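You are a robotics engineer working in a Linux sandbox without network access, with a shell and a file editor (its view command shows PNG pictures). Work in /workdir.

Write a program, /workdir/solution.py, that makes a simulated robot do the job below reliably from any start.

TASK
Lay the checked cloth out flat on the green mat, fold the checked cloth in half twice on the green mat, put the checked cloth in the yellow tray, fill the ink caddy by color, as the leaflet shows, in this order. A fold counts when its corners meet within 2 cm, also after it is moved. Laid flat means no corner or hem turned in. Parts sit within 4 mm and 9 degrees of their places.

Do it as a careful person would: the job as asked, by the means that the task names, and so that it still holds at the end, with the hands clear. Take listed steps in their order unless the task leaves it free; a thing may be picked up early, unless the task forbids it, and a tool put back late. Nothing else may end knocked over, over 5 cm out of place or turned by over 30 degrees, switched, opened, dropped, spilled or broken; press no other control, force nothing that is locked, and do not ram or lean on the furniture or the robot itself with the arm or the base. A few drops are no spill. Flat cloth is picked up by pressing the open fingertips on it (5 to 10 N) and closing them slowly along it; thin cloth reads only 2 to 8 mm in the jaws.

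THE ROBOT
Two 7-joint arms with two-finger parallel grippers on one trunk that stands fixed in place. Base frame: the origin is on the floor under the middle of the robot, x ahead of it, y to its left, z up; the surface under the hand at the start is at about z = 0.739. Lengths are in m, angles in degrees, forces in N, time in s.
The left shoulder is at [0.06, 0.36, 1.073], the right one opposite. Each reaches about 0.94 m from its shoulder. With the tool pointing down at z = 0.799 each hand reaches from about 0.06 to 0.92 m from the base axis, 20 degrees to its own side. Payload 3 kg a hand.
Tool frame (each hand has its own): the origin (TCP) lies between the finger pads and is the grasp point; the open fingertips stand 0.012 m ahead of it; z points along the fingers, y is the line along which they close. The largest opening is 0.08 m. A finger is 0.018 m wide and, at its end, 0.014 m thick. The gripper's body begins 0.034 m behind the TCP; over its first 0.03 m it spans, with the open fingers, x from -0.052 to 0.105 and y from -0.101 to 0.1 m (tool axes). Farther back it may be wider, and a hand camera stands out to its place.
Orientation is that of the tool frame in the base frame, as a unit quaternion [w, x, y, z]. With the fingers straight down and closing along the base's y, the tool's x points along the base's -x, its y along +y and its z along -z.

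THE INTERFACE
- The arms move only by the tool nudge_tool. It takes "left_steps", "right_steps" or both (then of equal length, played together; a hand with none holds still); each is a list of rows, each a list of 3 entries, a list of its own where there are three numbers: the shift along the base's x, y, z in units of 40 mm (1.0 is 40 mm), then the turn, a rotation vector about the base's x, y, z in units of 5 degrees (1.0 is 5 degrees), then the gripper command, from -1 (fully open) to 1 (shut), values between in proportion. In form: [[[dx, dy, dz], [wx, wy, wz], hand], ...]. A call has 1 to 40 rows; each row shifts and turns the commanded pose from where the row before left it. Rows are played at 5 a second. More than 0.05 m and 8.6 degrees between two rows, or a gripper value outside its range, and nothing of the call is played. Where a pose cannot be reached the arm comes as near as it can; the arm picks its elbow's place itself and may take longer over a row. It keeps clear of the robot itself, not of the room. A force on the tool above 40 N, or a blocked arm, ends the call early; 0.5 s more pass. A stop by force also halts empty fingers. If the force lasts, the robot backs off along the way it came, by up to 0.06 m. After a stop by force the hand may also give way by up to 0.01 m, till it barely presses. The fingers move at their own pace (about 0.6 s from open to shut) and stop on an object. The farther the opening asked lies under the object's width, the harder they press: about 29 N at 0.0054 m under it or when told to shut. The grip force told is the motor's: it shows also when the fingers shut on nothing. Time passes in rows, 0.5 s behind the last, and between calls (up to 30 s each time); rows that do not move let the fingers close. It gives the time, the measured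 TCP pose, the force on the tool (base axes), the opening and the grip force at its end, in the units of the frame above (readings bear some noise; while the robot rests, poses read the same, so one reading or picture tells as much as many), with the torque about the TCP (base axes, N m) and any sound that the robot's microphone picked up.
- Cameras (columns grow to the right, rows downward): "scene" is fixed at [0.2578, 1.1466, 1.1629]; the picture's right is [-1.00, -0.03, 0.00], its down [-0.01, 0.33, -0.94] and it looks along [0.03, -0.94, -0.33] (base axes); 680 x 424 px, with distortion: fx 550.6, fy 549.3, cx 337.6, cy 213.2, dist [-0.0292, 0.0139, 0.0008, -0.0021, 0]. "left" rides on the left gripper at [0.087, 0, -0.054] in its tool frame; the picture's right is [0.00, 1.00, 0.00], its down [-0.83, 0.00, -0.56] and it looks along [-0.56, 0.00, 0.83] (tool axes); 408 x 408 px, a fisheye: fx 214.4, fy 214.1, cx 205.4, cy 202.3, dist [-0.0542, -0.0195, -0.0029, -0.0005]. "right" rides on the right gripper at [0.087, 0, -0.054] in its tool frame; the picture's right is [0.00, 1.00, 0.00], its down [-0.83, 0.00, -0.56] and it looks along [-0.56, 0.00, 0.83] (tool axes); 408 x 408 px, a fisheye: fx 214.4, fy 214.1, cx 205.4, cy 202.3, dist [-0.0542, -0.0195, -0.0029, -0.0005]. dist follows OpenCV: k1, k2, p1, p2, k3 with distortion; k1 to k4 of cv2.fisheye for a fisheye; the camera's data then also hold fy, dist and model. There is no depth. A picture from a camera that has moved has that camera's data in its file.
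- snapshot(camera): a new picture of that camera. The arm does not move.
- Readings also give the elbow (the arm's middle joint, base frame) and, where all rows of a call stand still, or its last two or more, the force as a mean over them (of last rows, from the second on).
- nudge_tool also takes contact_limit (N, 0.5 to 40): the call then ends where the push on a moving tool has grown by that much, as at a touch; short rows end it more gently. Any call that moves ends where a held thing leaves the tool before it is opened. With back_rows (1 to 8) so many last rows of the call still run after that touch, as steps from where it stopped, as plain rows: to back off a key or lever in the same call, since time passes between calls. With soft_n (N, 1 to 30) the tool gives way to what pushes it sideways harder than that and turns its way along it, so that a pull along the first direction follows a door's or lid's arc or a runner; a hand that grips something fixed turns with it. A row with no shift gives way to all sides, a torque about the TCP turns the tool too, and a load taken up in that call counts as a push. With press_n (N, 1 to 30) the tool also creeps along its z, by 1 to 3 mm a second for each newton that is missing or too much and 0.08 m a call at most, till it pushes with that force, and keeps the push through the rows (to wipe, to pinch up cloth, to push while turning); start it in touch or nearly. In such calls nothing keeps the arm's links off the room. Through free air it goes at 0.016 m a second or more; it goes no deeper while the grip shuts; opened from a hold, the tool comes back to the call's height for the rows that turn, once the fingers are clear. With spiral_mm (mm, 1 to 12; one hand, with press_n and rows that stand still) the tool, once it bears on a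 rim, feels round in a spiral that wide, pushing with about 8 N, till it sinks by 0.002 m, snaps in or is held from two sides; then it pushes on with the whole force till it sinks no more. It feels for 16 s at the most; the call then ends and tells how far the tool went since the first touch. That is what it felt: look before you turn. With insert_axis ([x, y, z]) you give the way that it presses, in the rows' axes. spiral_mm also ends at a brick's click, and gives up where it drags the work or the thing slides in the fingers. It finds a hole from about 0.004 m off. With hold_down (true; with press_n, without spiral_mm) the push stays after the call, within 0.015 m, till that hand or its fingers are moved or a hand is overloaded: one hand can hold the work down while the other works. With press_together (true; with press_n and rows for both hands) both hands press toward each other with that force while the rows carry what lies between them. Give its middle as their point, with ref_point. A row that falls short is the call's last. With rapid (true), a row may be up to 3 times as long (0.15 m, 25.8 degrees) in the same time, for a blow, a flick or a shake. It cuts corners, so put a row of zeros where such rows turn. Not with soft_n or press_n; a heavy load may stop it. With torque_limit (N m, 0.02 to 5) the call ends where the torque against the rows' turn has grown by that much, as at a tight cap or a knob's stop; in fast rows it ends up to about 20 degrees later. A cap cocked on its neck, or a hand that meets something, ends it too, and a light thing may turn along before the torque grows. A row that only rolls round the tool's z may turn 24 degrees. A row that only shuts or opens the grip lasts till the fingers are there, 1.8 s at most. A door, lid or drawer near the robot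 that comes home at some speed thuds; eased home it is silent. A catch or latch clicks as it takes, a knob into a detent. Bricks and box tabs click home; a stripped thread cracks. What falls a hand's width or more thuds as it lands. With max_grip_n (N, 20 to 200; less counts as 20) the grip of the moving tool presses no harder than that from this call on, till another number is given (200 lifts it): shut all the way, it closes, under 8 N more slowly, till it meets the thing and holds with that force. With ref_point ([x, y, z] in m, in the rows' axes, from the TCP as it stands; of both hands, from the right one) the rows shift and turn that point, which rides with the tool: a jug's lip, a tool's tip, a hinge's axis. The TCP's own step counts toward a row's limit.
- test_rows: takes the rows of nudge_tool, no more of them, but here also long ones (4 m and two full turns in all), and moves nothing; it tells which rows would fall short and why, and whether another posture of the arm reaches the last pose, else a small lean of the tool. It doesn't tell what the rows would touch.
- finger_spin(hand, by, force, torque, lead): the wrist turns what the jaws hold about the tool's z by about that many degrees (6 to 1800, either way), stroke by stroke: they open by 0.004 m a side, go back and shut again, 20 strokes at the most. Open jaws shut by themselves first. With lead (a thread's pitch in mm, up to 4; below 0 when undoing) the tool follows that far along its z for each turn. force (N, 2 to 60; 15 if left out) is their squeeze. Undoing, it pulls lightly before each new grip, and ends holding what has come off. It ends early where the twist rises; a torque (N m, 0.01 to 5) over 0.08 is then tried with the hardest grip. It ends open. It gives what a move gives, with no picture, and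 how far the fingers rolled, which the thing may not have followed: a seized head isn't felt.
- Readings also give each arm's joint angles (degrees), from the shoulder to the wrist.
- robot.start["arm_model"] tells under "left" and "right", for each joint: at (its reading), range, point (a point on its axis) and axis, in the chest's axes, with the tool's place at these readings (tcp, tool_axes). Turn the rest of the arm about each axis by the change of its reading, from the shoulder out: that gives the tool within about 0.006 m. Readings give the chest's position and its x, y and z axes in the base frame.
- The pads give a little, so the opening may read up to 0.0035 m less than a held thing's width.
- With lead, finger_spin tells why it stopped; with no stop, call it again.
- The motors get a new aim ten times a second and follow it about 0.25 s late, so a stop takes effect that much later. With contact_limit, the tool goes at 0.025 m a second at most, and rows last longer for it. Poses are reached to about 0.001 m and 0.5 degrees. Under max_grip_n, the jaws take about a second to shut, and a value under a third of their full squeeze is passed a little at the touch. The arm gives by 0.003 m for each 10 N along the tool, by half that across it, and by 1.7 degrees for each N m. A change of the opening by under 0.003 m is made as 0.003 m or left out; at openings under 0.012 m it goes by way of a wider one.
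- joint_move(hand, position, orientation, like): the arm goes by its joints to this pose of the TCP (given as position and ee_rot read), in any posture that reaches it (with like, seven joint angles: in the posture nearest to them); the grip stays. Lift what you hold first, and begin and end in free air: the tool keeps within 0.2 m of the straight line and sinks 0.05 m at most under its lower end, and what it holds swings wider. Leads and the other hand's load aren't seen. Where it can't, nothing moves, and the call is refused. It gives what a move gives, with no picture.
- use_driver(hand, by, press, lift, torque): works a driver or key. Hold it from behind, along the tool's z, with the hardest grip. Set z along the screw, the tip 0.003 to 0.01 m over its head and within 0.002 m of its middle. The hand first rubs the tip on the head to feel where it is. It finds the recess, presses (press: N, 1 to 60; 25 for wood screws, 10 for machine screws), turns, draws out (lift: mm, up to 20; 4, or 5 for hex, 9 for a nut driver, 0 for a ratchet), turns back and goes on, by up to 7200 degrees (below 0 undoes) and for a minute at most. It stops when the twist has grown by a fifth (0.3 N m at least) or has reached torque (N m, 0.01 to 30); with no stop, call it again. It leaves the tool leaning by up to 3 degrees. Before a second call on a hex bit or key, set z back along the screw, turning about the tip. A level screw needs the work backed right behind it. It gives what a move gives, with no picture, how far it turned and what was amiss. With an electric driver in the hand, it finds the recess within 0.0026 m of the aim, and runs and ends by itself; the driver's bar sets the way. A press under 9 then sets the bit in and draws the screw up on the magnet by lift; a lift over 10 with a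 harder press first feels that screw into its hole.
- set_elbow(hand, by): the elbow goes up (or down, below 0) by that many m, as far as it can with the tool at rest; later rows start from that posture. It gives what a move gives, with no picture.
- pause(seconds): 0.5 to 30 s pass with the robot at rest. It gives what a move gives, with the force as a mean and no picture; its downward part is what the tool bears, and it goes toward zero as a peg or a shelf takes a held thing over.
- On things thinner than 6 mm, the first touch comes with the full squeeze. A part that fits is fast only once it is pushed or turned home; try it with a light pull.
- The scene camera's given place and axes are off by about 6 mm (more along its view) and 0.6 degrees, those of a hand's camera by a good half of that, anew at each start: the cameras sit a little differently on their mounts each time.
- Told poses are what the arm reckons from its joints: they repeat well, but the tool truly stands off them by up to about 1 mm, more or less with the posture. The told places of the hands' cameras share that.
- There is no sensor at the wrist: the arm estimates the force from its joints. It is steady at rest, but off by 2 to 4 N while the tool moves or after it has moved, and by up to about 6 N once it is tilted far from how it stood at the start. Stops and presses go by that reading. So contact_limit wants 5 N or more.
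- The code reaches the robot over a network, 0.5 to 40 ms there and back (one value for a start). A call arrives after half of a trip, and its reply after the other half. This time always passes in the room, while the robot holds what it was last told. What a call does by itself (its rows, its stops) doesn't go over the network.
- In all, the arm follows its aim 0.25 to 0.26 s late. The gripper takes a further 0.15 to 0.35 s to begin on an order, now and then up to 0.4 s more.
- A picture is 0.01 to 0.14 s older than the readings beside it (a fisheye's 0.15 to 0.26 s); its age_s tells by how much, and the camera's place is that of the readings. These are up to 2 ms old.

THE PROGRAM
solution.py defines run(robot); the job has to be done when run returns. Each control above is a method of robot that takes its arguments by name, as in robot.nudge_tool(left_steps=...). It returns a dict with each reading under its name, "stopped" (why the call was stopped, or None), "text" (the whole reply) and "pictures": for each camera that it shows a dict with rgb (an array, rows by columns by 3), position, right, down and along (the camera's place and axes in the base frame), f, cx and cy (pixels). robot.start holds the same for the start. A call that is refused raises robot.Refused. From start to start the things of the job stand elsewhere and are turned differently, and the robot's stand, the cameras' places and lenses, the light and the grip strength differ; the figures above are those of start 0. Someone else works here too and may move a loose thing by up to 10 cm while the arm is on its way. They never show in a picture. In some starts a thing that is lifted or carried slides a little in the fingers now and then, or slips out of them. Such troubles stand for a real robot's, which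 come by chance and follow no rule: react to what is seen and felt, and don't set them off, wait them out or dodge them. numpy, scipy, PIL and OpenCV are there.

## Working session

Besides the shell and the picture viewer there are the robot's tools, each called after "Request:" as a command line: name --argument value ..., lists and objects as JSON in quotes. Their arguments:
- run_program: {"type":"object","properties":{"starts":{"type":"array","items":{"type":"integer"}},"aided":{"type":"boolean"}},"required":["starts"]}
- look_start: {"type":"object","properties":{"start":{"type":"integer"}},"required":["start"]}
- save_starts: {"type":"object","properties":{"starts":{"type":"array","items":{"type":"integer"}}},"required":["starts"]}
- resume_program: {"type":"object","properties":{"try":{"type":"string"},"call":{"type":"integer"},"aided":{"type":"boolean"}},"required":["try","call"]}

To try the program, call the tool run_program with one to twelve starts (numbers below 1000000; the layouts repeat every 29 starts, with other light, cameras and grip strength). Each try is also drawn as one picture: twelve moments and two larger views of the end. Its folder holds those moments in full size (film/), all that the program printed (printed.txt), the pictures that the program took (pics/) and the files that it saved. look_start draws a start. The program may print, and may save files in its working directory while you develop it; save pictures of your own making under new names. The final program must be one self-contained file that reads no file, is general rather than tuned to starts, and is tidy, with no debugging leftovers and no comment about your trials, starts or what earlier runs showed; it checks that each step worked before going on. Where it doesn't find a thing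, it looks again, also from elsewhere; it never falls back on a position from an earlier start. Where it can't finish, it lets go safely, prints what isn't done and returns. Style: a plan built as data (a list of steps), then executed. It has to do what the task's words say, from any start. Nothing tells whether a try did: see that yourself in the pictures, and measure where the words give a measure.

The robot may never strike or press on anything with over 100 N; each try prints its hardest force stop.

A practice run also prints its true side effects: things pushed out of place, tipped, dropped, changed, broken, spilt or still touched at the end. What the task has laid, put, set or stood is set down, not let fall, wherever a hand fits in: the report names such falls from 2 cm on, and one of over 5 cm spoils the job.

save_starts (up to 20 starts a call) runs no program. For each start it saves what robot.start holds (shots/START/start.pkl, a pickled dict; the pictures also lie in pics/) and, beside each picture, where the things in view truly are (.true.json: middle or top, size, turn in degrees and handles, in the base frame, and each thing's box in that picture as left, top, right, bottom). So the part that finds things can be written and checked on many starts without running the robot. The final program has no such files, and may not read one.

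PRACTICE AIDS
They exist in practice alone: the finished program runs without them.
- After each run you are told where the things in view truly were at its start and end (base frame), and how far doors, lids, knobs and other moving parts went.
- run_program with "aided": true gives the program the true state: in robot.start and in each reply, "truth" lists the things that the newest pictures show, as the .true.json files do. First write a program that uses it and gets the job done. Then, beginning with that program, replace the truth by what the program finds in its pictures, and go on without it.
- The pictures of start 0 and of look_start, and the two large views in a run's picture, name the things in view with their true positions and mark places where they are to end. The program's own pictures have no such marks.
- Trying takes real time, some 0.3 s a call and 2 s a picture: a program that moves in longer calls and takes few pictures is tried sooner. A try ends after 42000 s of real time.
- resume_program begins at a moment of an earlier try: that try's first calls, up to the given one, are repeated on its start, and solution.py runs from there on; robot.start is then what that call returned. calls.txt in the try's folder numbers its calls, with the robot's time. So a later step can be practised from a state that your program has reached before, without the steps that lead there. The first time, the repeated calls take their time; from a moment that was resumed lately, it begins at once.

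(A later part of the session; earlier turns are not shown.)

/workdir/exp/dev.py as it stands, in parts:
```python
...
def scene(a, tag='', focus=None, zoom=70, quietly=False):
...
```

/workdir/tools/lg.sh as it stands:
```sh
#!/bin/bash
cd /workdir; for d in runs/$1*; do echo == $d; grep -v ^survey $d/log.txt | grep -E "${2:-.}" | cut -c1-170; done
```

Request:
run_program --starts '[0,1,2,5,8,9,10,11,12,14,16,18]' --aided true

```text
start 0: the program ran to its end; ended at 271 s after 153 calls; force stops 0; side effects: none; picture: runs/081_start0/film.png
truly, at the start (base frame, m): checked cloth middle [0.328, 0.424, 0.734], its own corners [[0.221, 0.569, 0.667], [0.217, 0.268, 0.691], [0.48, 0.283, 0.742], [0.459, 0.585, 0.74]], 89% lying open; green mat top [0.433, 0.11, 0.741], turned -91.0 degrees; yellow tray top [0.581, 0.479, 0.743], turned -79.0 degrees; pink ink cube middle [0.265, -0.217, 0.75], turned -97.0 degrees; pink dauber middle [0.362, -0.264, 0.765], turned -29.0 degrees; pink ink refill middle [0.402, -0.15, 0.769], turned -87.0 degrees; yellow ink cube middle [0.3, -0.275, 0.75], turned 171.0 degrees; yellow dauber middle [0.316, -0.115, 0.765], turned -15.0 degrees; yellow ink refill middle [0.414, -0.245, 0.769], turned -78.0 degrees; blue ink cube middle [0.259, -0.155, 0.75], turned 32.0 degrees; blue dauber middle [0.318, -0.182, 0.765], turned -92.0 degrees; blue ink refill middle [0.356, -0.317, 0.769], turned -41.0 degrees; ink caddy leaflet middle [0.772, -0.036, 0.872], turned -104.0 degrees; oak ink caddy middle [0.526, -0.216, 0.75], turned -91.0 degrees; yellow tray middle [0.581, 0.479, 0.753], turned -79.0 degrees
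truly, at the end (base frame, m): checked cloth middle [0.584, 0.473, 0.75], its own corners [[0.64, 0.562, 0.744], [0.64, 0.555, 0.757], [0.622, 0.565, 0.758], [0.625, 0.559, 0.746]], 26% lying open; green mat top [0.433, 0.11, 0.741], turned -91.0 degrees; yellow tray top [0.581, 0.479, 0.743], turned -79.0 degrees; pink ink cube middle [0.265, -0.217, 0.75], turned -97.0 degrees; pink dauber middle [0.362, -0.264, 0.765], turned -29.0 degrees; pink ink refill middle [0.402, -0.15, 0.769], turned -87.0 degrees; yellow ink cube middle [0.3, -0.275, 0.75], turned 171.0 degrees; yellow dauber middle [0.316, -0.115, 0.765], turned -15.0 degrees; yellow ink refill middle [0.414, -0.245, 0.769], turned -78.0 degrees; blue ink cube middle [0.259, -0.155, 0.75], turned 32.0 degrees; blue dauber middle [0.318, -0.182, 0.765], turned -92.0 degrees; blue ink refill middle [0.356, -0.317, 0.769], turned -41.0 degrees; yellow tray middle [0.581, 0.479, 0.753], turned -79.0 degrees; folded blue baby t-shirt middle [0.438, 0.704, 0.768]; folded blue baby t-shirt middle [0.432, 0.698, 0.749]; oak ink caddy middle [0.526, -0.216, 0.75], turned -91.0 degrees

start 1: the program ran to its end; ended at 248 s after 149 calls; force stops 0; side effects: none; picture: runs/081_start1/film.png
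truly, at the start (base frame, m): checked cloth middle [0.368, 0.483, 0.728], its own corners [[0.255, 0.632, 0.669], [0.271, 0.331, 0.674], [0.52, 0.344, 0.736], [0.498, 0.645, 0.734]], 88% lying open; green mat top [0.493, 0.154, 0.735], turned -87.0 degrees; yellow tray top [0.636, 0.489, 0.737], turned -98.0 degrees; pink ink cube middle [0.346, -0.169, 0.744], turned 147.0 degrees; pink dauber middle [0.404, -0.158, 0.759], turned 121.0 degrees; pink ink refill middle [0.467, -0.12, 0.763], turned -83.0 degrees; yellow ink cube middle [0.329, -0.251, 0.744], turned -7.0 degrees; yellow dauber middle [0.39, -0.102, 0.759], turned -155.0 degrees; yellow ink refill middle [0.459, -0.168, 0.763], turned -171.0 degrees; blue ink cube middle [0.455, -0.219, 0.744], turned 49.0 degrees; blue dauber middle [0.397, -0.262, 0.759], turned -72.0 degrees; blue ink refill middle [0.464, -0.279, 0.763], turned -136.0 degrees; yellow tray middle [0.636, 0.489, 0.747], turned -98.0 degrees; oak ink caddy middle [0.605, -0.166, 0.744], turned -87.0 degrees; folded blue baby t-shirt middle [0.462, 0.747, 0.762]
truly, at the end (base frame, m): checked cloth middle [0.637, 0.486, 0.742], its own corners [[0.725, 0.522, 0.738], [0.727, 0.528, 0.748], [0.726, 0.54, 0.74], [0.722, 0.52, 0.74]], 26% lying open; green mat top [0.493, 0.154, 0.735], turned -87.0 degrees; yellow tray top [0.636, 0.489, 0.737], turned -98.0 degrees; pink ink cube middle [0.346, -0.169, 0.744], turned 147.0 degrees; pink dauber middle [0.404, -0.158, 0.759], turned 121.0 degrees; pink ink refill middle [0.467, -0.12, 0.763], turned -83.0 degrees; yellow ink cube middle [0.329, -0.251, 0.744], turned -7.0 degrees; yellow dauber middle [0.39, -0.102, 0.759], turned -155.0 degrees; yellow ink refill middle [0.459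, -0.168, 0.763], turned -171.0 degrees; blue ink cube middle [0.455, -0.219, 0.744], turned 49.0 degrees; blue dauber middle [0.397, -0.262, 0.759], turned -72.0 degrees; blue ink refill middle [0.464, -0.279, 0.763], turned -136.0 degrees; yellow tray middle [0.636, 0.489, 0.747], turned -98.0 degrees; folded blue baby t-shirt middle [0.462, 0.747, 0.762]; folded blue baby t-shirt middle [0.457, 0.741, 0.743]; oak ink caddy middle [0.605, -0.166, 0.744], turned -87.0 degrees

start 2: the program ran to its end; ended at 262 s after 154 calls; force stops 0; side effects: none; picture: runs/081_start2/film.png
truly, at the start (base frame, m): checked cloth middle [0.51, 0.307, 0.736], its own corners [[0.386, 0.465, 0.695], [0.42, 0.168, 0.667], [0.654, 0.159, 0.744], [0.639, 0.458, 0.761]], 86% lying open; green mat top [0.653, 0.005, 0.743], turned -84.0 degrees; yellow tray top [0.749, 0.385, 0.745], turned -82.0 degrees; pink ink cube middle [0.603, -0.45, 0.751], turned 2.0 degrees; pink dauber middle [0.613, -0.398, 0.767], turned -86.0 degrees; pink ink refill middle [0.542, -0.25, 0.771], turned 33.0 degrees; yellow ink cube middle [0.528, -0.401, 0.751], turned -85.0 degrees; yellow dauber middle [0.556, -0.331, 0.767], turned 116.0 degrees; yellow ink refill middle [0.657, -0.344, 0.771], turned 4.0 degrees; blue ink cube middle [0.61, -0.257, 0.751], turned 98.0 degrees; blue dauber middle [0.659, -0.257, 0.767], turned -86.0 degrees; blue ink refill middle [0.683, -0.407, 0.771], turned -60.0 degrees; yellow tray middle [0.749, 0.385, 0.755], turned -82.0 degrees; oak ink caddy middle [0.786, -0.307, 0.752], turned -84.0 degrees
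truly, at the end (base frame, m): checked cloth middle [0.753, 0.372, 0.751], its own corners [[0.818, 0.447, 0.746], [0.802, 0.452, 0.757], [0.8, 0.468, 0.753], [0.797, 0.447, 0.748]], 27% lying open; green mat top [0.653, 0.005, 0.743], turned -84.0 degrees; yellow tray top [0.749, 0.385, 0.745], turned -82.0 degrees; pink ink cube middle [0.603, -0.45, 0.751], turned 2.0 degrees; pink dauber middle [0.613, -0.398, 0.767], turned -86.0 degrees; pink ink refill middle [0.542, -0.25, 0.771], turned 33.0 degrees; yellow ink cube middle [0.528, -0.401, 0.751], turned -85.0 degrees; yellow dauber middle [0.556, -0.331, 0.767], turned 116.0 degrees; yellow ink refill middle [0.657, -0.344, 0.771], turned 4.0 degrees; blue ink cube middle [0.61, -0.257, 0.751], turned 98.0 degrees; blue dauber middle [0.659, -0.257, 0.767], turned -86.0 degrees; blue ink refill middle [0.683, -0.407, 0.771], turned -60.0 degrees; yellow tray middle [0.749, 0.385, 0.755], turned -82.0 degrees; folded blue baby t-shirt middle [0.584, 0.595, 0.769]; folded blue baby t-shirt middle [0.579, 0.588, 0.75]; ink caddy leaflet middle [0.969, 0.036, 0.873], turned -89.0 degrees

start 5: the program ran to its end; ended at 268 s after 152 calls; force stops 0; side effects: none; picture: runs/081_start5/film.png
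truly, at the start (base frame, m): checked cloth middle [0.365, 0.325, 0.732], its own corners [[0.281, 0.491, 0.668], [0.256, 0.192, 0.665], [0.488, 0.16, 0.743], [0.519, 0.461, 0.741]], 83% lying open; green mat top [0.449, -0.013, 0.742], turned -96.0 degrees; yellow tray top [0.659, 0.288, 0.744], turned -105.0 degrees; pink ink cube middle [0.335, -0.282, 0.75], turned 35.0 degrees; pink dauber middle [0.379, -0.371, 0.766], turned 0.0 degrees; pink ink refill middle [0.405, -0.255, 0.77], turned 51.0 degrees; yellow ink cube middle [0.23, -0.397, 0.75], turned 109.0 degrees; yellow dauber middle [0.276, -0.313, 0.766], turned -92.0 degrees; yellow ink refill middle [0.304, -0.402, 0.77], turned 77.0 degrees; blue ink cube middle [0.276, -0.242, 0.75], turned -88.0 degrees; blue dauber middle [0.33, -0.348, 0.766], turned 88.0 degrees; blue ink refill middle [0.223, -0.264, 0.77], turned -114.0 degrees; ink caddy leaflet middle [0.771, -0.235, 0.873], turned -90.0 degrees; oak ink caddy middle [0.512, -0.346, 0.751], turned -96.0 degrees; yellow tray middle [0.659, 0.288, 0.754], turned -105.0 degrees
truly, at the end (base frame, m): checked cloth middle [0.667, 0.304, 0.751], its own corners [[0.719, 0.211, 0.755], [0.715, 0.266, 0.745], [0.694, 0.227, 0.745], [0.715, 0.221, 0.754]], 26% lying open; green mat top [0.449, -0.013, 0.742], turned -96.0 degrees; yellow tray top [0.66, 0.29, 0.744], turned -105.0 degrees; pink ink cube middle [0.335, -0.282, 0.75], turned 35.0 degrees; pink dauber middle [0.379, -0.371, 0.766], turned 0.0 degrees; pink ink refill middle [0.405, -0.255, 0.77], turned 51.0 degrees; yellow ink cube middle [0.23, -0.397, 0.75], turned 109.0 degrees; yellow dauber middle [0.276, -0.313, 0.766], turned -92.0 degrees; yellow ink refill middle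 [0.304, -0.402, 0.77], turned 77.0 degrees; blue ink cube middle [0.276, -0.242, 0.75], turned -88.0 degrees; blue dauber middle [0.33, -0.348, 0.766], turned 88.0 degrees; blue ink refill middle [0.223, -0.264, 0.77], turned -114.0 degrees; yellow tray middle [0.66, 0.29, 0.754], turned -105.0 degrees; oak ink caddy middle [0.512, -0.346, 0.751], turned -96.0 degrees; blue album page middle [0.515, -0.743, 0.745], turned -97.0 degrees; folded blue baby t-shirt middle [0.505, 0.579, 0.769]

start 8: the program ran to its end; ended at 248 s after 149 calls; force stops 0; side effects: none; picture: runs/081_start8/film.png
truly, at the start (base frame, m): checked cloth middle [0.363, 0.378, 0.737], its own corners [[0.259, 0.538, 0.681], [0.272, 0.236, 0.667], [0.502, 0.226, 0.747], [0.503, 0.529, 0.745]], 84% lying open; green mat top [0.494, 0.043, 0.746], turned -88.0 degrees; yellow tray top [0.642, 0.406, 0.748], turned -98.0 degrees; pink ink cube middle [0.347, -0.26, 0.755], turned -90.0 degrees; pink dauber middle [0.471, -0.352, 0.77], turned -20.0 degrees; pink ink refill middle [0.468, -0.221, 0.774], turned -158.0 degrees; yellow ink cube middle [0.337, -0.377, 0.755], turned -72.0 degrees; yellow dauber middle [0.403, -0.217, 0.77], turned -149.0 degrees; yellow ink refill middle [0.386, -0.36, 0.774], turned -98.0 degrees; blue ink cube middle [0.346, -0.193, 0.755], turned -11.0 degrees; blue dauber middle [0.47, -0.271, 0.77], turned -74.0 degrees; blue ink refill middle [0.56, -0.392, 0.774], turned -82.0 degrees; oak ink caddy middle [0.603, -0.278, 0.755], turned -88.0 degrees; ink caddy leaflet middle [0.85, -0.051, 0.877], turned -99.0 degrees; yellow tray middle [0.642, 0.406, 0.758], turned -98.0 degrees
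truly, at the end (base frame, m): checked cloth middle [0.642, 0.41, 0.755], its own corners [[0.709, 0.319, 0.75], [0.706, 0.374, 0.749], [0.697, 0.355, 0.749], [0.698, 0.325, 0.749]], 26% lying open; green mat top [0.494, 0.043, 0.746], turned -88.0 degrees; yellow tray top [0.642, 0.406, 0.748], turned -98.0 degrees; pink ink cube middle [0.347, -0.26, 0.755], turned -90.0 degrees; pink dauber middle [0.471, -0.352, 0.77], turned -20.0 degrees; pink ink refill middle [0.468, -0.221, 0.774], turned -158.0 degrees; yellow ink cube middle [0.337, -0.377, 0.755], turned -72.0 degrees; yellow dauber middle [0.403, -0.217, 0.77], turned -149.0 degrees; yellow ink refill middle [0.386, -0.36, 0.774], turned -98.0 degrees; blue ink cube middle [0.346, -0.193, 0.755], turned -11.0 degrees; blue dauber middle [0.47, -0.271, 0.77], turned -74.0 degrees; blue ink refill middle [0.56, -0.392, 0.774], turned -82.0 degrees; yellow tray middle [0.642, 0.406, 0.758], turned -98.0 degrees; folded blue baby t-shirt middle [0.467, 0.636, 0.773]; folded blue baby t-shirt middle [0.462, 0.63, 0.754]; oak ink caddy middle [0.603, -0.278, 0.755], turned -88.0 degrees

start 9: the program ran to its end; ended at 254 s after 147 calls; force stops 0; side effects: none; picture: runs/081_start9/film.png
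truly, at the start (base frame, m): checked cloth middle [0.47, 0.434, 0.748], its own corners [[0.359, 0.582, 0.684], [0.361, 0.284, 0.698], [0.622, 0.301, 0.751], [0.596, 0.592, 0.78]], 84% lying open; green mat top [0.583, 0.126, 0.75], turned -89.0 degrees; yellow tray top [0.675, 0.472, 0.752], turned -92.0 degrees; pink ink cube middle [0.425, -0.186, 0.758], turned -110.0 degrees; pink dauber middle [0.496, -0.255, 0.774], turned -93.0 degrees; pink ink refill middle [0.486, -0.195, 0.778], turned -4.0 degrees; yellow ink cube middle [0.438, -0.264, 0.758], turned 162.0 degrees; yellow dauber middle [0.559, -0.132, 0.774], turned -91.0 degrees; yellow ink refill middle [0.503, -0.094, 0.778], turned 106.0 degrees; blue ink cube middle [0.435, -0.12, 0.758], turned 167.0 degrees; blue dauber middle [0.567, -0.188, 0.774], turned 41.0 degrees; blue ink refill middle [0.551, -0.246, 0.778], turned -86.0 degrees; oak ink caddy middle [0.683, -0.198, 0.759], turned -89.0 degrees; yellow tray middle [0.675, 0.472, 0.762], turned -92.0 degrees; ink caddy leaflet middle [0.921, 0.01, 0.88], turned -100.0 degrees
truly, at the end (base frame, m): checked cloth middle [0.674, 0.468, 0.759], its own corners [[0.751, 0.513, 0.753], [0.739, 0.544, 0.753], [0.741, 0.542, 0.753], [0.725, 0.505, 0.753]], 26% lying open; green mat top [0.583, 0.126, 0.75], turned -89.0 degrees; yellow tray top [0.675, 0.472, 0.752], turned -92.0 degrees; pink ink cube middle [0.425, -0.186, 0.758], turned -110.0 degrees; pink dauber middle [0.496, -0.255, 0.774], turned -93.0 degrees; pink ink refill middle [0.486, -0.195, 0.778], turned -4.0 degrees; yellow ink cube middle [0.438, -0.264, 0.758], turned 162.0 degrees; yellow dauber middle [0.559, -0.132, 0.774], turned -91.0 degrees; yellow ink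 refill middle [0.503, -0.094, 0.778], turned 106.0 degrees; blue ink cube middle [0.435, -0.12, 0.758], turned 167.0 degrees; blue dauber middle [0.567, -0.188, 0.774], turned 41.0 degrees; blue ink refill middle [0.551, -0.246, 0.778], turned -86.0 degrees; yellow tray middle [0.675, 0.472, 0.762], turned -92.0 degrees; folded blue baby t-shirt middle [0.572, 0.72, 0.776]; folded blue baby t-shirt middle [0.567, 0.714, 0.757]; oak ink caddy middle [0.683, -0.198, 0.759], turned -89.0 degrees

start 10: the program ran to its end; ended at 255 s after 148 calls; force stops 0; side effects: none; picture: runs/081_start10/film.png
truly, at the start (base frame, m): checked cloth middle [0.359, 0.494, 0.74], its own corners [[0.254, 0.656, 0.688], [0.271, 0.356, 0.664], [0.497, 0.34, 0.751], [0.5, 0.643, 0.749]], 84% lying open; green mat top [0.503, 0.151, 0.75], turned -86.0 degrees; yellow tray top [0.648, 0.495, 0.752], turned -95.0 degrees; pink ink cube middle [0.348, -0.173, 0.758], turned 76.0 degrees; pink dauber middle [0.486, -0.238, 0.774], turned -99.0 degrees; pink ink refill middle [0.493, -0.184, 0.778], turned -78.0 degrees; yellow ink cube middle [0.368, -0.25, 0.758], turned -133.0 degrees; yellow dauber middle [0.421, -0.089, 0.774], turned 131.0 degrees; yellow ink refill middle [0.409, -0.186, 0.778], turned -143.0 degrees; blue ink cube middle [0.36, -0.088, 0.758], turned -47.0 degrees; blue dauber middle [0.486, -0.133, 0.774], turned -53.0 degrees; blue ink refill middle [0.404, -0.142, 0.778], turned -93.0 degrees; oak ink caddy middle [0.623, -0.166, 0.759], turned -86.0 degrees; ink caddy leaflet middle [0.842, 0.033, 0.881], turned -80.0 degrees; yellow tray middle [0.648, 0.495, 0.762], turned -95.0 degrees
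truly, at the end (base frame, m): checked cloth middle [0.644, 0.487, 0.759], its own corners [[0.723, 0.484, 0.754], [0.713, 0.565, 0.757], [0.715, 0.557, 0.756], [0.71, 0.524, 0.753]], 26% lying open; green mat top [0.503, 0.151, 0.75], turned -86.0 degrees; yellow tray top [0.648, 0.495, 0.752], turned -95.0 degrees; pink ink cube middle [0.348, -0.173, 0.758], turned 76.0 degrees; pink dauber middle [0.486, -0.238, 0.774], turned -99.0 degrees; pink ink refill middle [0.493, -0.184, 0.778], turned -78.0 degrees; yellow ink cube middle [0.368, -0.25, 0.758], turned -133.0 degrees; yellow dauber middle [0.421, -0.089, 0.774], turned 131.0 degrees; yellow ink refill middle [0.409, -0.186, 0.778], turned -143.0 degrees; blue ink cube middle [0.36, -0.088, 0.758], turned -47.0 degrees; blue dauber middle [0.486, -0.133, 0.774], turned -53.0 degrees; blue ink refill middle [0.404, -0.142, 0.778], turned -93.0 degrees; yellow tray middle [0.648, 0.495, 0.762], turned -95.0 degrees; folded blue baby t-shirt middle [0.456, 0.744, 0.777]; folded blue baby t-shirt middle [0.451, 0.737, 0.757]; oak ink caddy middle [0.623, -0.166, 0.759], turned -86.0 degrees

start 11: the program ran to its end; ended at 289 s after 169 calls; force stops 0; side effects: none; picture: runs/081_start11/film.png
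truly, at the start (base frame, m): checked cloth middle [0.451, 0.392, 0.727], its own corners [[0.341, 0.535, 0.66], [0.342, 0.234, 0.686], [0.607, 0.255, 0.735], [0.579, 0.556, 0.733]], 90% lying open; green mat top [0.561, 0.062, 0.734], turned -90.0 degrees; yellow tray top [0.708, 0.434, 0.736], turned -95.0 degrees; pink ink cube middle [0.409, -0.253, 0.742], turned -110.0 degrees; pink dauber middle [0.539, -0.321, 0.758], turned -89.0 degrees; pink ink refill middle [0.546, -0.223, 0.762], turned -165.0 degrees; yellow ink cube middle [0.428, -0.386, 0.742], turned -45.0 degrees; yellow dauber middle [0.524, -0.156, 0.759], turned 158.0 degrees; yellow ink refill middle [0.519, -0.278, 0.762], turned -167.0 degrees; blue ink cube middle [0.468, -0.154, 0.744], turned -49.0 degrees; blue dauber middle [0.49, -0.22, 0.758], turned -7.0 degrees; blue ink refill middle [0.426, -0.324, 0.762], turned 34.0 degrees; oak ink caddy middle [0.658, -0.263, 0.743], turned -90.0 degrees; yellow tray middle [0.708, 0.434, 0.746], turned -95.0 degrees; ink caddy leaflet middle [0.903, 0.0, 0.865], turned -94.0 degrees
truly, at the end (base frame, m): checked cloth middle [0.706, 0.429, 0.744], its own corners [[0.785, 0.418, 0.737], [0.779, 0.498, 0.744], [0.781, 0.496, 0.737], [0.782, 0.472, 0.737]], 26% lying open; green mat top [0.561, 0.062, 0.734], turned -90.0 degrees; yellow tray top [0.708, 0.434, 0.736], turned -95.0 degrees; pink ink cube middle [0.409, -0.253, 0.742], turned -110.0 degrees; pink dauber middle [0.539, -0.321, 0.758], turned -89.0 degrees; pink ink refill middle [0.546, -0.223, 0.762], turned -165.0 degrees; yellow ink cube middle [0.428, -0.386, 0.742], turned -45.0 degrees; yellow dauber middle [0.524, -0.156, 0.759], turned 158.0 degrees; yellow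 ink refill middle [0.519, -0.278, 0.762], turned -167.0 degrees; blue ink cube middle [0.468, -0.154, 0.744], turned -49.0 degrees; blue dauber middle [0.49, -0.22, 0.758], turned -7.0 degrees; blue ink refill middle [0.426, -0.324, 0.762], turned 34.0 degrees; yellow tray middle [0.708, 0.434, 0.746], turned -95.0 degrees; folded blue baby t-shirt middle [0.557, 0.657, 0.761]; folded blue baby t-shirt middle [0.551, 0.65, 0.741]; oak ink caddy middle [0.658, -0.263, 0.743], turned -90.0 degrees

start 12: the program ran to its end; ended at 254 s after 147 calls; force stops 0; side effects: none; picture: runs/081_start12/film.png
truly, at the start (base frame, m): checked cloth middle [0.441, 0.434, 0.738], its own corners [[0.344, 0.607, 0.689], [0.335, 0.307, 0.666], [0.561, 0.266, 0.747], [0.599, 0.566, 0.745]], 85% lying open; green mat top [0.54, 0.103, 0.746], turned -93.0 degrees; yellow tray top [0.745, 0.434, 0.748], turned -125.0 degrees; pink ink cube middle [0.365, -0.214, 0.755], turned -98.0 degrees; pink dauber middle [0.48, -0.213, 0.77], turned -18.0 degrees; pink ink refill middle [0.495, -0.146, 0.774], turned 96.0 degrees; yellow ink cube middle [0.341, -0.272, 0.755], turned -107.0 degrees; yellow dauber middle [0.435, -0.129, 0.77], turned -92.0 degrees; yellow ink refill middle [0.409, -0.271, 0.774], turned 94.0 degrees; blue ink cube middle [0.375, -0.139, 0.755], turned 29.0 degrees; blue dauber middle [0.415, -0.318, 0.77], turned 17.0 degrees; blue ink refill middle [0.471, -0.264, 0.774], turned -155.0 degrees; oak ink caddy middle [0.622, -0.226, 0.755], turned -93.0 degrees; ink caddy leaflet middle [0.878, 0.006, 0.877], turned -106.0 degrees; yellow tray middle [0.745, 0.434, 0.758], turned -125.0 degrees; folded blue baby t-shirt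 middle [0.564, 0.697, 0.773]
truly, at the end (base frame, m): checked cloth middle [0.752, 0.421, 0.756], its own corners [[0.833, 0.408, 0.749], [0.792, 0.337, 0.749], [0.788, 0.331, 0.749], [0.768, 0.33, 0.754]], 28% lying open; green mat top [0.54, 0.103, 0.746], turned -93.0 degrees; yellow tray top [0.745, 0.434, 0.748], turned -125.0 degrees; pink ink cube middle [0.365, -0.214, 0.755], turned -98.0 degrees; pink dauber middle [0.48, -0.213, 0.77], turned -18.0 degrees; pink ink refill middle [0.495, -0.146, 0.774], turned 96.0 degrees; yellow ink cube middle [0.341, -0.272, 0.755], turned -107.0 degrees; yellow dauber middle [0.435, -0.129, 0.77], turned -92.0 degrees; yellow ink refill middle [0.409, -0.271, 0.774], turned 94.0 degrees; blue ink cube middle [0.375, -0.139, 0.755], turned 29.0 degrees; blue dauber middle [0.415, -0.318, 0.77], turned 17.0 degrees; blue ink refill middle [0.471, -0.264, 0.774], turned -155.0 degrees; yellow tray middle [0.745, 0.434, 0.758], turned -125.0 degrees; folded blue baby t-shirt middle [0.564, 0.697, 0.773]; folded blue baby t-shirt middle [0.559, 0.691, 0.754]; oak ink caddy middle [0.622, -0.226, 0.755], turned -93.0 degrees

start 14: the program ran to its end; ended at 263 s after 151 calls; force stops 0; side effects: none; picture: runs/081_start14/film.png
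truly, at the start (base frame, m): checked cloth middle [0.408, 0.373, 0.73], its own corners [[0.293, 0.525, 0.675], [0.321, 0.226, 0.662], [0.559, 0.232, 0.739], [0.538, 0.534, 0.737]], 84% lying open; green mat top [0.558, 0.054, 0.738], turned -84.0 degrees; yellow tray top [0.666, 0.4, 0.74], turned -87.0 degrees; pink ink cube middle [0.438, -0.246, 0.747], turned -77.0 degrees; pink dauber middle [0.557, -0.199, 0.762], turned 98.0 degrees; pink ink refill middle [0.55, -0.361, 0.766], turned 157.0 degrees; yellow ink cube middle [0.432, -0.356, 0.747], turned -80.0 degrees; yellow dauber middle [0.572, -0.287, 0.762], turned -89.0 degrees; yellow ink refill middle [0.436, -0.401, 0.766], turned -91.0 degrees; blue ink cube middle [0.42, -0.179, 0.748], turned -148.0 degrees; blue dauber middle [0.51, -0.298, 0.762], turned 132.0 degrees; blue ink refill middle [0.488, -0.225, 0.766], turned -138.0 degrees; yellow tray middle [0.666, 0.4, 0.75], turned -87.0 degrees; oak ink caddy middle [0.69, -0.258, 0.747], turned -84.0 degrees; folded blue baby t-shirt middle [0.489, 0.644, 0.765]; folded blue baby t-shirt middle [0.484, 0.638, 0.746]
truly, at the end (base frame, m): checked cloth middle [0.672, 0.392, 0.747], its own corners [[0.756, 0.471, 0.747], [0.748, 0.322, 0.741], [0.758, 0.328, 0.742], [0.753, 0.329, 0.745]], 27% lying open; green mat top [0.558, 0.054, 0.738], turned -84.0 degrees; yellow tray top [0.666, 0.4, 0.74], turned -87.0 degrees; pink ink cube middle [0.438, -0.246, 0.747], turned -77.0 degrees; pink dauber middle [0.557, -0.199, 0.762], turned 98.0 degrees; pink ink refill middle [0.55, -0.361, 0.766], turned 157.0 degrees; yellow ink cube middle [0.432, -0.356, 0.747], turned -80.0 degrees; yellow dauber middle [0.572, -0.287, 0.762],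 turned -89.0 degrees; yellow ink refill middle [0.436, -0.401, 0.766], turned -91.0 degrees; blue ink cube middle [0.42, -0.179, 0.748], turned -148.0 degrees; blue dauber middle [0.51, -0.298, 0.762], turned 132.0 degrees; blue ink refill middle [0.488, -0.225, 0.766], turned -138.0 degrees; yellow tray middle [0.666, 0.4, 0.75], turned -87.0 degrees; folded blue baby t-shirt middle [0.489, 0.644, 0.765]; folded blue baby t-shirt middle [0.484, 0.638, 0.746]; ink caddy leaflet middle [0.919, 0.062, 0.869], turned -83.0 degrees

start 16: the program ran to its end; ended at 279 s after 163 calls; force stops 0; side effects: none; picture: runs/081_start16/film.png
truly, at the start (base frame, m): checked cloth middle [0.544, 0.34, 0.742], its own corners [[0.427, 0.5, 0.698], [0.422, 0.198, 0.694], [0.685, 0.189, 0.748], [0.691, 0.487, 0.746]], 91% lying open; green mat top [0.641, 0.022, 0.747], turned -91.0 degrees; yellow tray top [0.793, 0.361, 0.749], turned -100.0 degrees; pink ink cube middle [0.46, -0.316, 0.755], turned -26.0 degrees; pink dauber middle [0.536, -0.378, 0.771], turned -89.0 degrees; pink ink refill middle [0.459, -0.262, 0.775], turned 24.0 degrees; yellow ink cube middle [0.475, -0.379, 0.755], turned -24.0 degrees; yellow dauber middle [0.6, -0.201, 0.771], turned -131.0 degrees; yellow ink refill middle [0.609, -0.274, 0.775], turned 45.0 degrees; blue ink cube middle [0.521, -0.225, 0.755], turned 1.0 degrees; blue dauber middle [0.549, -0.311, 0.771], turned -103.0 degrees; blue ink refill middle [0.595, -0.372, 0.775], turned 163.0 degrees; yellow tray middle [0.793, 0.361, 0.759], turned -100.0 degrees; oak ink caddy middle [0.734, -0.304, 0.756], turned -91.0 degrees; folded blue baby t-shirt middle [0.644, 0.616, 0.774]; folded blue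 baby t-shirt middle [0.639, 0.61, 0.754]
truly, at the end (base frame, m): checked cloth middle [0.798, 0.359, 0.754], its own corners [[0.894, 0.397, 0.755], [0.869, 0.423, 0.761], [0.868, 0.434, 0.757], [0.874, 0.413, 0.756]], 28% lying open; green mat top [0.641, 0.022, 0.747], turned -91.0 degrees; yellow tray top [0.793, 0.361, 0.749], turned -100.0 degrees; pink ink cube middle [0.46, -0.316, 0.755], turned -26.0 degrees; pink dauber middle [0.536, -0.378, 0.771], turned -89.0 degrees; pink ink refill middle [0.459, -0.262, 0.775], turned 24.0 degrees; yellow ink cube middle [0.475, -0.379, 0.755], turned -24.0 degrees; yellow dauber middle [0.6, -0.201, 0.771], turned -131.0 degrees; yellow ink refill middle [0.609, -0.274, 0.775], turned 45.0 degrees; blue ink cube middle [0.521, -0.225, 0.755], turned 1.0 degrees; blue dauber middle [0.549, -0.311, 0.771], turned -103.0 degrees; blue ink refill middle [0.595, -0.372, 0.775], turned 163.0 degrees; yellow tray middle [0.793, 0.361, 0.759], turned -100.0 degrees; folded blue baby t-shirt middle [0.644, 0.616, 0.774]; folded blue baby t-shirt middle [0.639, 0.61, 0.754]

start 18: the program ran to its end; ended at 260 s after 151 calls; force stops 0; side effects: none; picture: runs/081_start18/film.png
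truly, at the start (base frame, m): checked cloth middle [0.402, 0.341, 0.739], its own corners [[0.304, 0.513, 0.691], [0.287, 0.213, 0.673], [0.525, 0.173, 0.747], [0.561, 0.474, 0.745]], 86% lying open; green mat top [0.49, -0.018, 0.746], turned -94.0 degrees; yellow tray top [0.739, 0.285, 0.748], turned -105.0 degrees; pink ink cube middle [0.317, -0.32, 0.755], turned -167.0 degrees; pink dauber middle [0.365, -0.232, 0.77], turned 2.0 degrees; pink ink refill middle [0.343, -0.429, 0.774], turned 74.0 degrees; yellow ink cube middle [0.448, -0.288, 0.755], turned -172.0 degrees; yellow dauber middle [0.381, -0.31, 0.77], turned -135.0 degrees; yellow ink refill middle [0.448, -0.377, 0.774], turned -102.0 degrees; blue ink cube middle [0.3, -0.253, 0.755], turned -158.0 degrees; blue dauber middle [0.395, -0.398, 0.77], turned 164.0 degrees; blue ink refill middle [0.512, -0.458, 0.774], turned 164.0 degrees; oak ink caddy middle [0.565, -0.349, 0.755], turned -94.0 degrees; yellow tray middle [0.739, 0.285, 0.758], turned -105.0 degrees; ink caddy leaflet middle [0.804, -0.226, 0.877], turned -87.0 degrees
truly, at the end (base frame, m): checked cloth middle [0.744, 0.279, 0.753], its own corners [[0.824, 0.324, 0.749], [0.823, 0.333, 0.761], [0.836, 0.337, 0.755], [0.829, 0.318, 0.75]], 27% lying open; green mat top [0.49, -0.018, 0.746], turned -94.0 degrees; yellow tray top [0.739, 0.285, 0.748], turned -105.0 degrees; pink ink cube middle [0.317, -0.32, 0.755], turned -167.0 degrees; pink dauber middle [0.365, -0.232, 0.77], turned 2.0 degrees; pink ink refill middle [0.343, -0.429, 0.774], turned 74.0 degrees; yellow ink cube middle [0.448, -0.288, 0.755], turned -172.0 degrees; yellow dauber middle [0.381, -0.31, 0.77], turned -135.0 degrees; yellow ink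 refill middle [0.448, -0.377, 0.774], turned -102.0 degrees; blue ink cube middle [0.3, -0.253, 0.755], turned -158.0 degrees; blue dauber middle [0.395, -0.398, 0.77], turned 164.0 degrees; blue ink refill middle [0.512, -0.458, 0.774], turned 164.0 degrees; yellow tray middle [0.739, 0.285, 0.758], turned -105.0 degrees; oak ink caddy middle [0.565, -0.349, 0.755], turned -94.0 degrees; folded blue baby t-shirt middle [0.525, 0.575, 0.773]; folded blue baby t-shirt middle [0.519, 0.57, 0.754]
```

```bash
cd /workdir && tools/lg.sh 081 'pinch.*(HALF|ALL)|pat|!!' | sed -E 's/^[0-9]+ c[0-9]+ //' | cut -c1-110
```

```text
== runs/081_start0
pat V A
#22 pat HALF [[10,1,-2],[-1,-3,-2]] top 13 0.52
#25 pinch 8.4 HALF [[10,2,-2],[-1,-4,-4]] top 32 0.48
#28 pat ALL4 25 [[-15,16,0],[-7,9,-15],[3,11,-17]] top 29 0.27
#32 pinch 5.3 ALL4 25 [[-15,16,0],[-8,9,-15],[3,11,-17]] top 44 0.22
#37 pat ALL4 23 [[-16,13,1],[-14,7,-11],[1,7,-13]] top 30 0.26
== runs/081_start1
pat V A
#22 pat HALF [[8,3,-2],[-3,-3,-1]] top 11 0.53
#25 pinch 8.2 HALF [[8,2,-2],[-8,-13,-7]] top 39 0.47
#28 pat ALL4 20 [[-3,15,-13],[1,-3,-14],[9,0,-16]] top 28 0.26
#32 pinch 5.0 ALL4 21 [[-2,17,-11],[2,-1,-14],[10,0,-16]] top 47 0.2
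#37 pat ALL4 20 [[-3,12,-8],[-4,-9,-8],[-1,-6,-10]] top 30 0.26
== runs/081_start10
pat V C
#22 pat HALF [[10,4,-2],[3,2,-1]] top 11 0.53
#25 pinch 5.0 HALF [[11,2,-13],[3,2,-1]] top 26 0.49
#28 pat ALL4 16 [[-3,-2,1],[-7,-9,8],[8,-4,13]] top 24 0.27
#32 pinch 7.0 ALL4 20 [[-4,-2,1],[-8,-8,9],[7,4,14]] top 39 0.23
#37 pat ALL4 82 [[3,-8,-1],[1,-41,-4],[17,-80,-3]] top 22 0.26
== runs/081_start11
pat V C
#25 pat HALF [[9,0,-1],[-4,-3,-6]] top 16 0.52
#28 pinch 3.9 HALF [[14,-5,-7],[-5,-3,-6]] top 40 0.47
#31 pat ALL4 24 [[5,0,7],[3,-7,11],[12,7,19]] top 22 0.28
#35 pinch 5.4 ALL4 28 [[5,0,8],[5,-5,11],[16,14,18]] top 44 0.23
#40 pat ALL4 81 [[2,-2,-7],[5,-26,-7],[13,-79,-7]] top 25 0.26
== runs/081_start12
pat V D
#22 pat HALF [[9,4,-2],[-4,-6,-1]] top 12 0.51
#25 pinch 8.6 HALF [[8,2,-4],[-3,-6,-1]] top 29 0.47
#28 pat sides [192, 205, 6, 19] top 19 0.36
#37 pat HALF [[-7,82,0],[-16,-12,5]] top 27 0.28
== runs/081_start14
pat V D
#22 pat HALF [[8,2,-2],[-7,-8,-2]] top 7 0.52
#25 pinch 10.4 HALF [[6,3,-5],[-7,-7,-2]] top 27 0.48
#28 pat sides [175, 175, 10, 15] top 20 0.34
#37 pat sides [142, 149, 11, 5] top 40 0.27
== runs/081_start16
pat V E
#24 pat HALF [[10,3,-2],[-3,-5,-1]] top 12 0.52
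#27 pinch 4.2 HALF [[10,2,-2],[-4,-1,-7]] top 38 0.46
#30 pat ALL4 15 [[2,12,-4],[-2,6,-9],[7,8,-11]] top 23 0.27
#34 pinch 5.3 ALL4 17 [[2,12,-4],[-2,8,-8],[8,11,-10]] top 48 0.21
#39 pat ALL4 45 [[-3,11,-4],[7,-9,-5],[29,-21,-6]] top 20 0.28
== runs/081_start18
pat V E
#22 pat HALF [[10,3,-2],[-2,-2,-1]] top 11 0.52
#25 pinch 3.1 HALF [[9,2,-2],[-3,3,-5]] top 37 0.47
#28 pat ALL4 16 [[2,13,-5],[-1,-2,-10],[8,0,-12]] top 19 0.28
#32 pinch 6.8 ALL4 17 [[2,16,-6],[-1,0,-10],[5,2,-12]] top 43 0.21
#37 pat ALL4 21 [[12,7,-6],[10,-13,-11],[3,-8,-12]] top 19 0.27
== runs/081_start2
pat V A
#22 pat HALF [[8,3,-1],[-1,-2,-1]] top 12 0.53
#25 pinch 4.3 HALF [[9,2,-1],[-11,-2,-10]] top 53 0.46
#28 pat ALL4 22 [[7,11,-8],[6,-9,-14],[14,-6,-15]] top 22 0.28
#32 pinch 5.5 ALL4 21 [[5,17,-8],[6,-4,-14],[14,0,-15]] top 46 0.22
#37 pat ALL4 29 [[0,16,-4],[-6,-4,-9],[15,-7,-11]] top 30 0.27
== runs/081_start5
pat V B
#22 pat HALF [[9,2,-2],[-3,-4,-1]] top 15 0.53
#25 pinch 4.7 HALF [[9,2,-2],[-3,0,-1]] top 36 0.48
#28 pat ALL4 28 [[-2,13,-11],[4,-12,-15],[13,-10,-17]] top 24 0.29
#32 pinch 5.0 ALL4 30 [[-1,14,-13],[5,-11,-17],[15,-10,-19]] top 47 0.22
#37 pat ALL4 56 [[-10,-43,0],[12,-43,9],[18,-52,10]] top 28 0.26
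== runs/081_start8
pat V B
#22 pat HALF [[9,3,-2],[-1,-3,-1]] top 15 0.52
#25 pinch 8.3 HALF [[9,3,-2],[-3,-3,-3]] top 39 0.48
#28 pat ALL4 22 [[-11,16,-5],[0,6,-11],[8,10,-13]] top 25 0.27
#32 pinch 7.9 ALL4 23 [[-14,13,-5],[-1,5,-11],[7,10,-13]] top 46 0.22
#37 pat ALL4 55 [[-6,-20,0],[-1,-50,0],[11,-54,1]] top 24 0.26
== runs/081_start9
pat V C
#22 pat HALF [[11,2,-1],[-2,-5,-1]] top 11 0.52
#25 pinch 4.7 HALF [[11,1,-12],[-2,-4,-1]] top 27 0.5
#28 pat ALL4 14 [[2,4,1],[-5,-3,8],[8,1,12]] top 23 0.28
#32 pinch 8.3 ALL4 18 [[2,4,1],[-8,1,8],[9,5,11]] top 40 0.22
#37 pat ALL4 41 [[2,-2,0],[-13,-39,0],[13,-31,0]] top 25 0.26
```

```bash
cd /workdir && python3 - <<'E'
import cv2,glob
import numpy as np
ims=[cv2.imread(glob.glob(f'shots/{s}/pics/*scene.png')[0]) for s in (0,5,20,4,15,3)]
cv2.imwrite('v/a.png',np.vstack([np.hstack(ims[i:i+2]) for i in (0,2,4)]))
E
cat tools/t4.py | head -20
```

```text
from common import *
from sol import *
def P(o):
    p=Picture(pic(o),Pose(o['tool'][0],Rotation.from_quat(o['tool'][1])),o['opening'],o['mount']);return p
def TB(o):
    t=Table(None);c,s,y,t.mat_z=o['table'];t.mat=Rect(c,s,y);return t
if __name__=='__main__':
  ims=[]
  for n,o in [x for x in snaps('023') if x[0][:3]=='011']+[x for x in snaps('036') if x[0][:3]=='012']:
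    p=P(o);t=TB(o)
    g=Grid(Rect(t.mat.world([0.03,0.36]),np.array([0.56,0.62]),t.mat.yaw),0.003)
    rgb,seen=plan_view([p],g,t.z)
    rgb=without_cast(rgb,seen&(t.mat.inset(g.xy)<0)&(t.mat.local(g.xy)[...,0]>-0.19))
    r=redness(rgb);y=yellowness(rgb)
    v=np.dstack([np.where(r>0.3,255,np.where(r>0.1,130,0)),np.where(y>0.2,255,np.where(y>0.1,130,0)),(greenness(rgb)>0.12)*255]).astype(np.uint8)*seen[...,None]
    ims+=[np.clip(rgb,0,255).astype(np.uint8)[::-1,::-1],v[::-1,::-1]]
  save('a',grid(ims,6))
```

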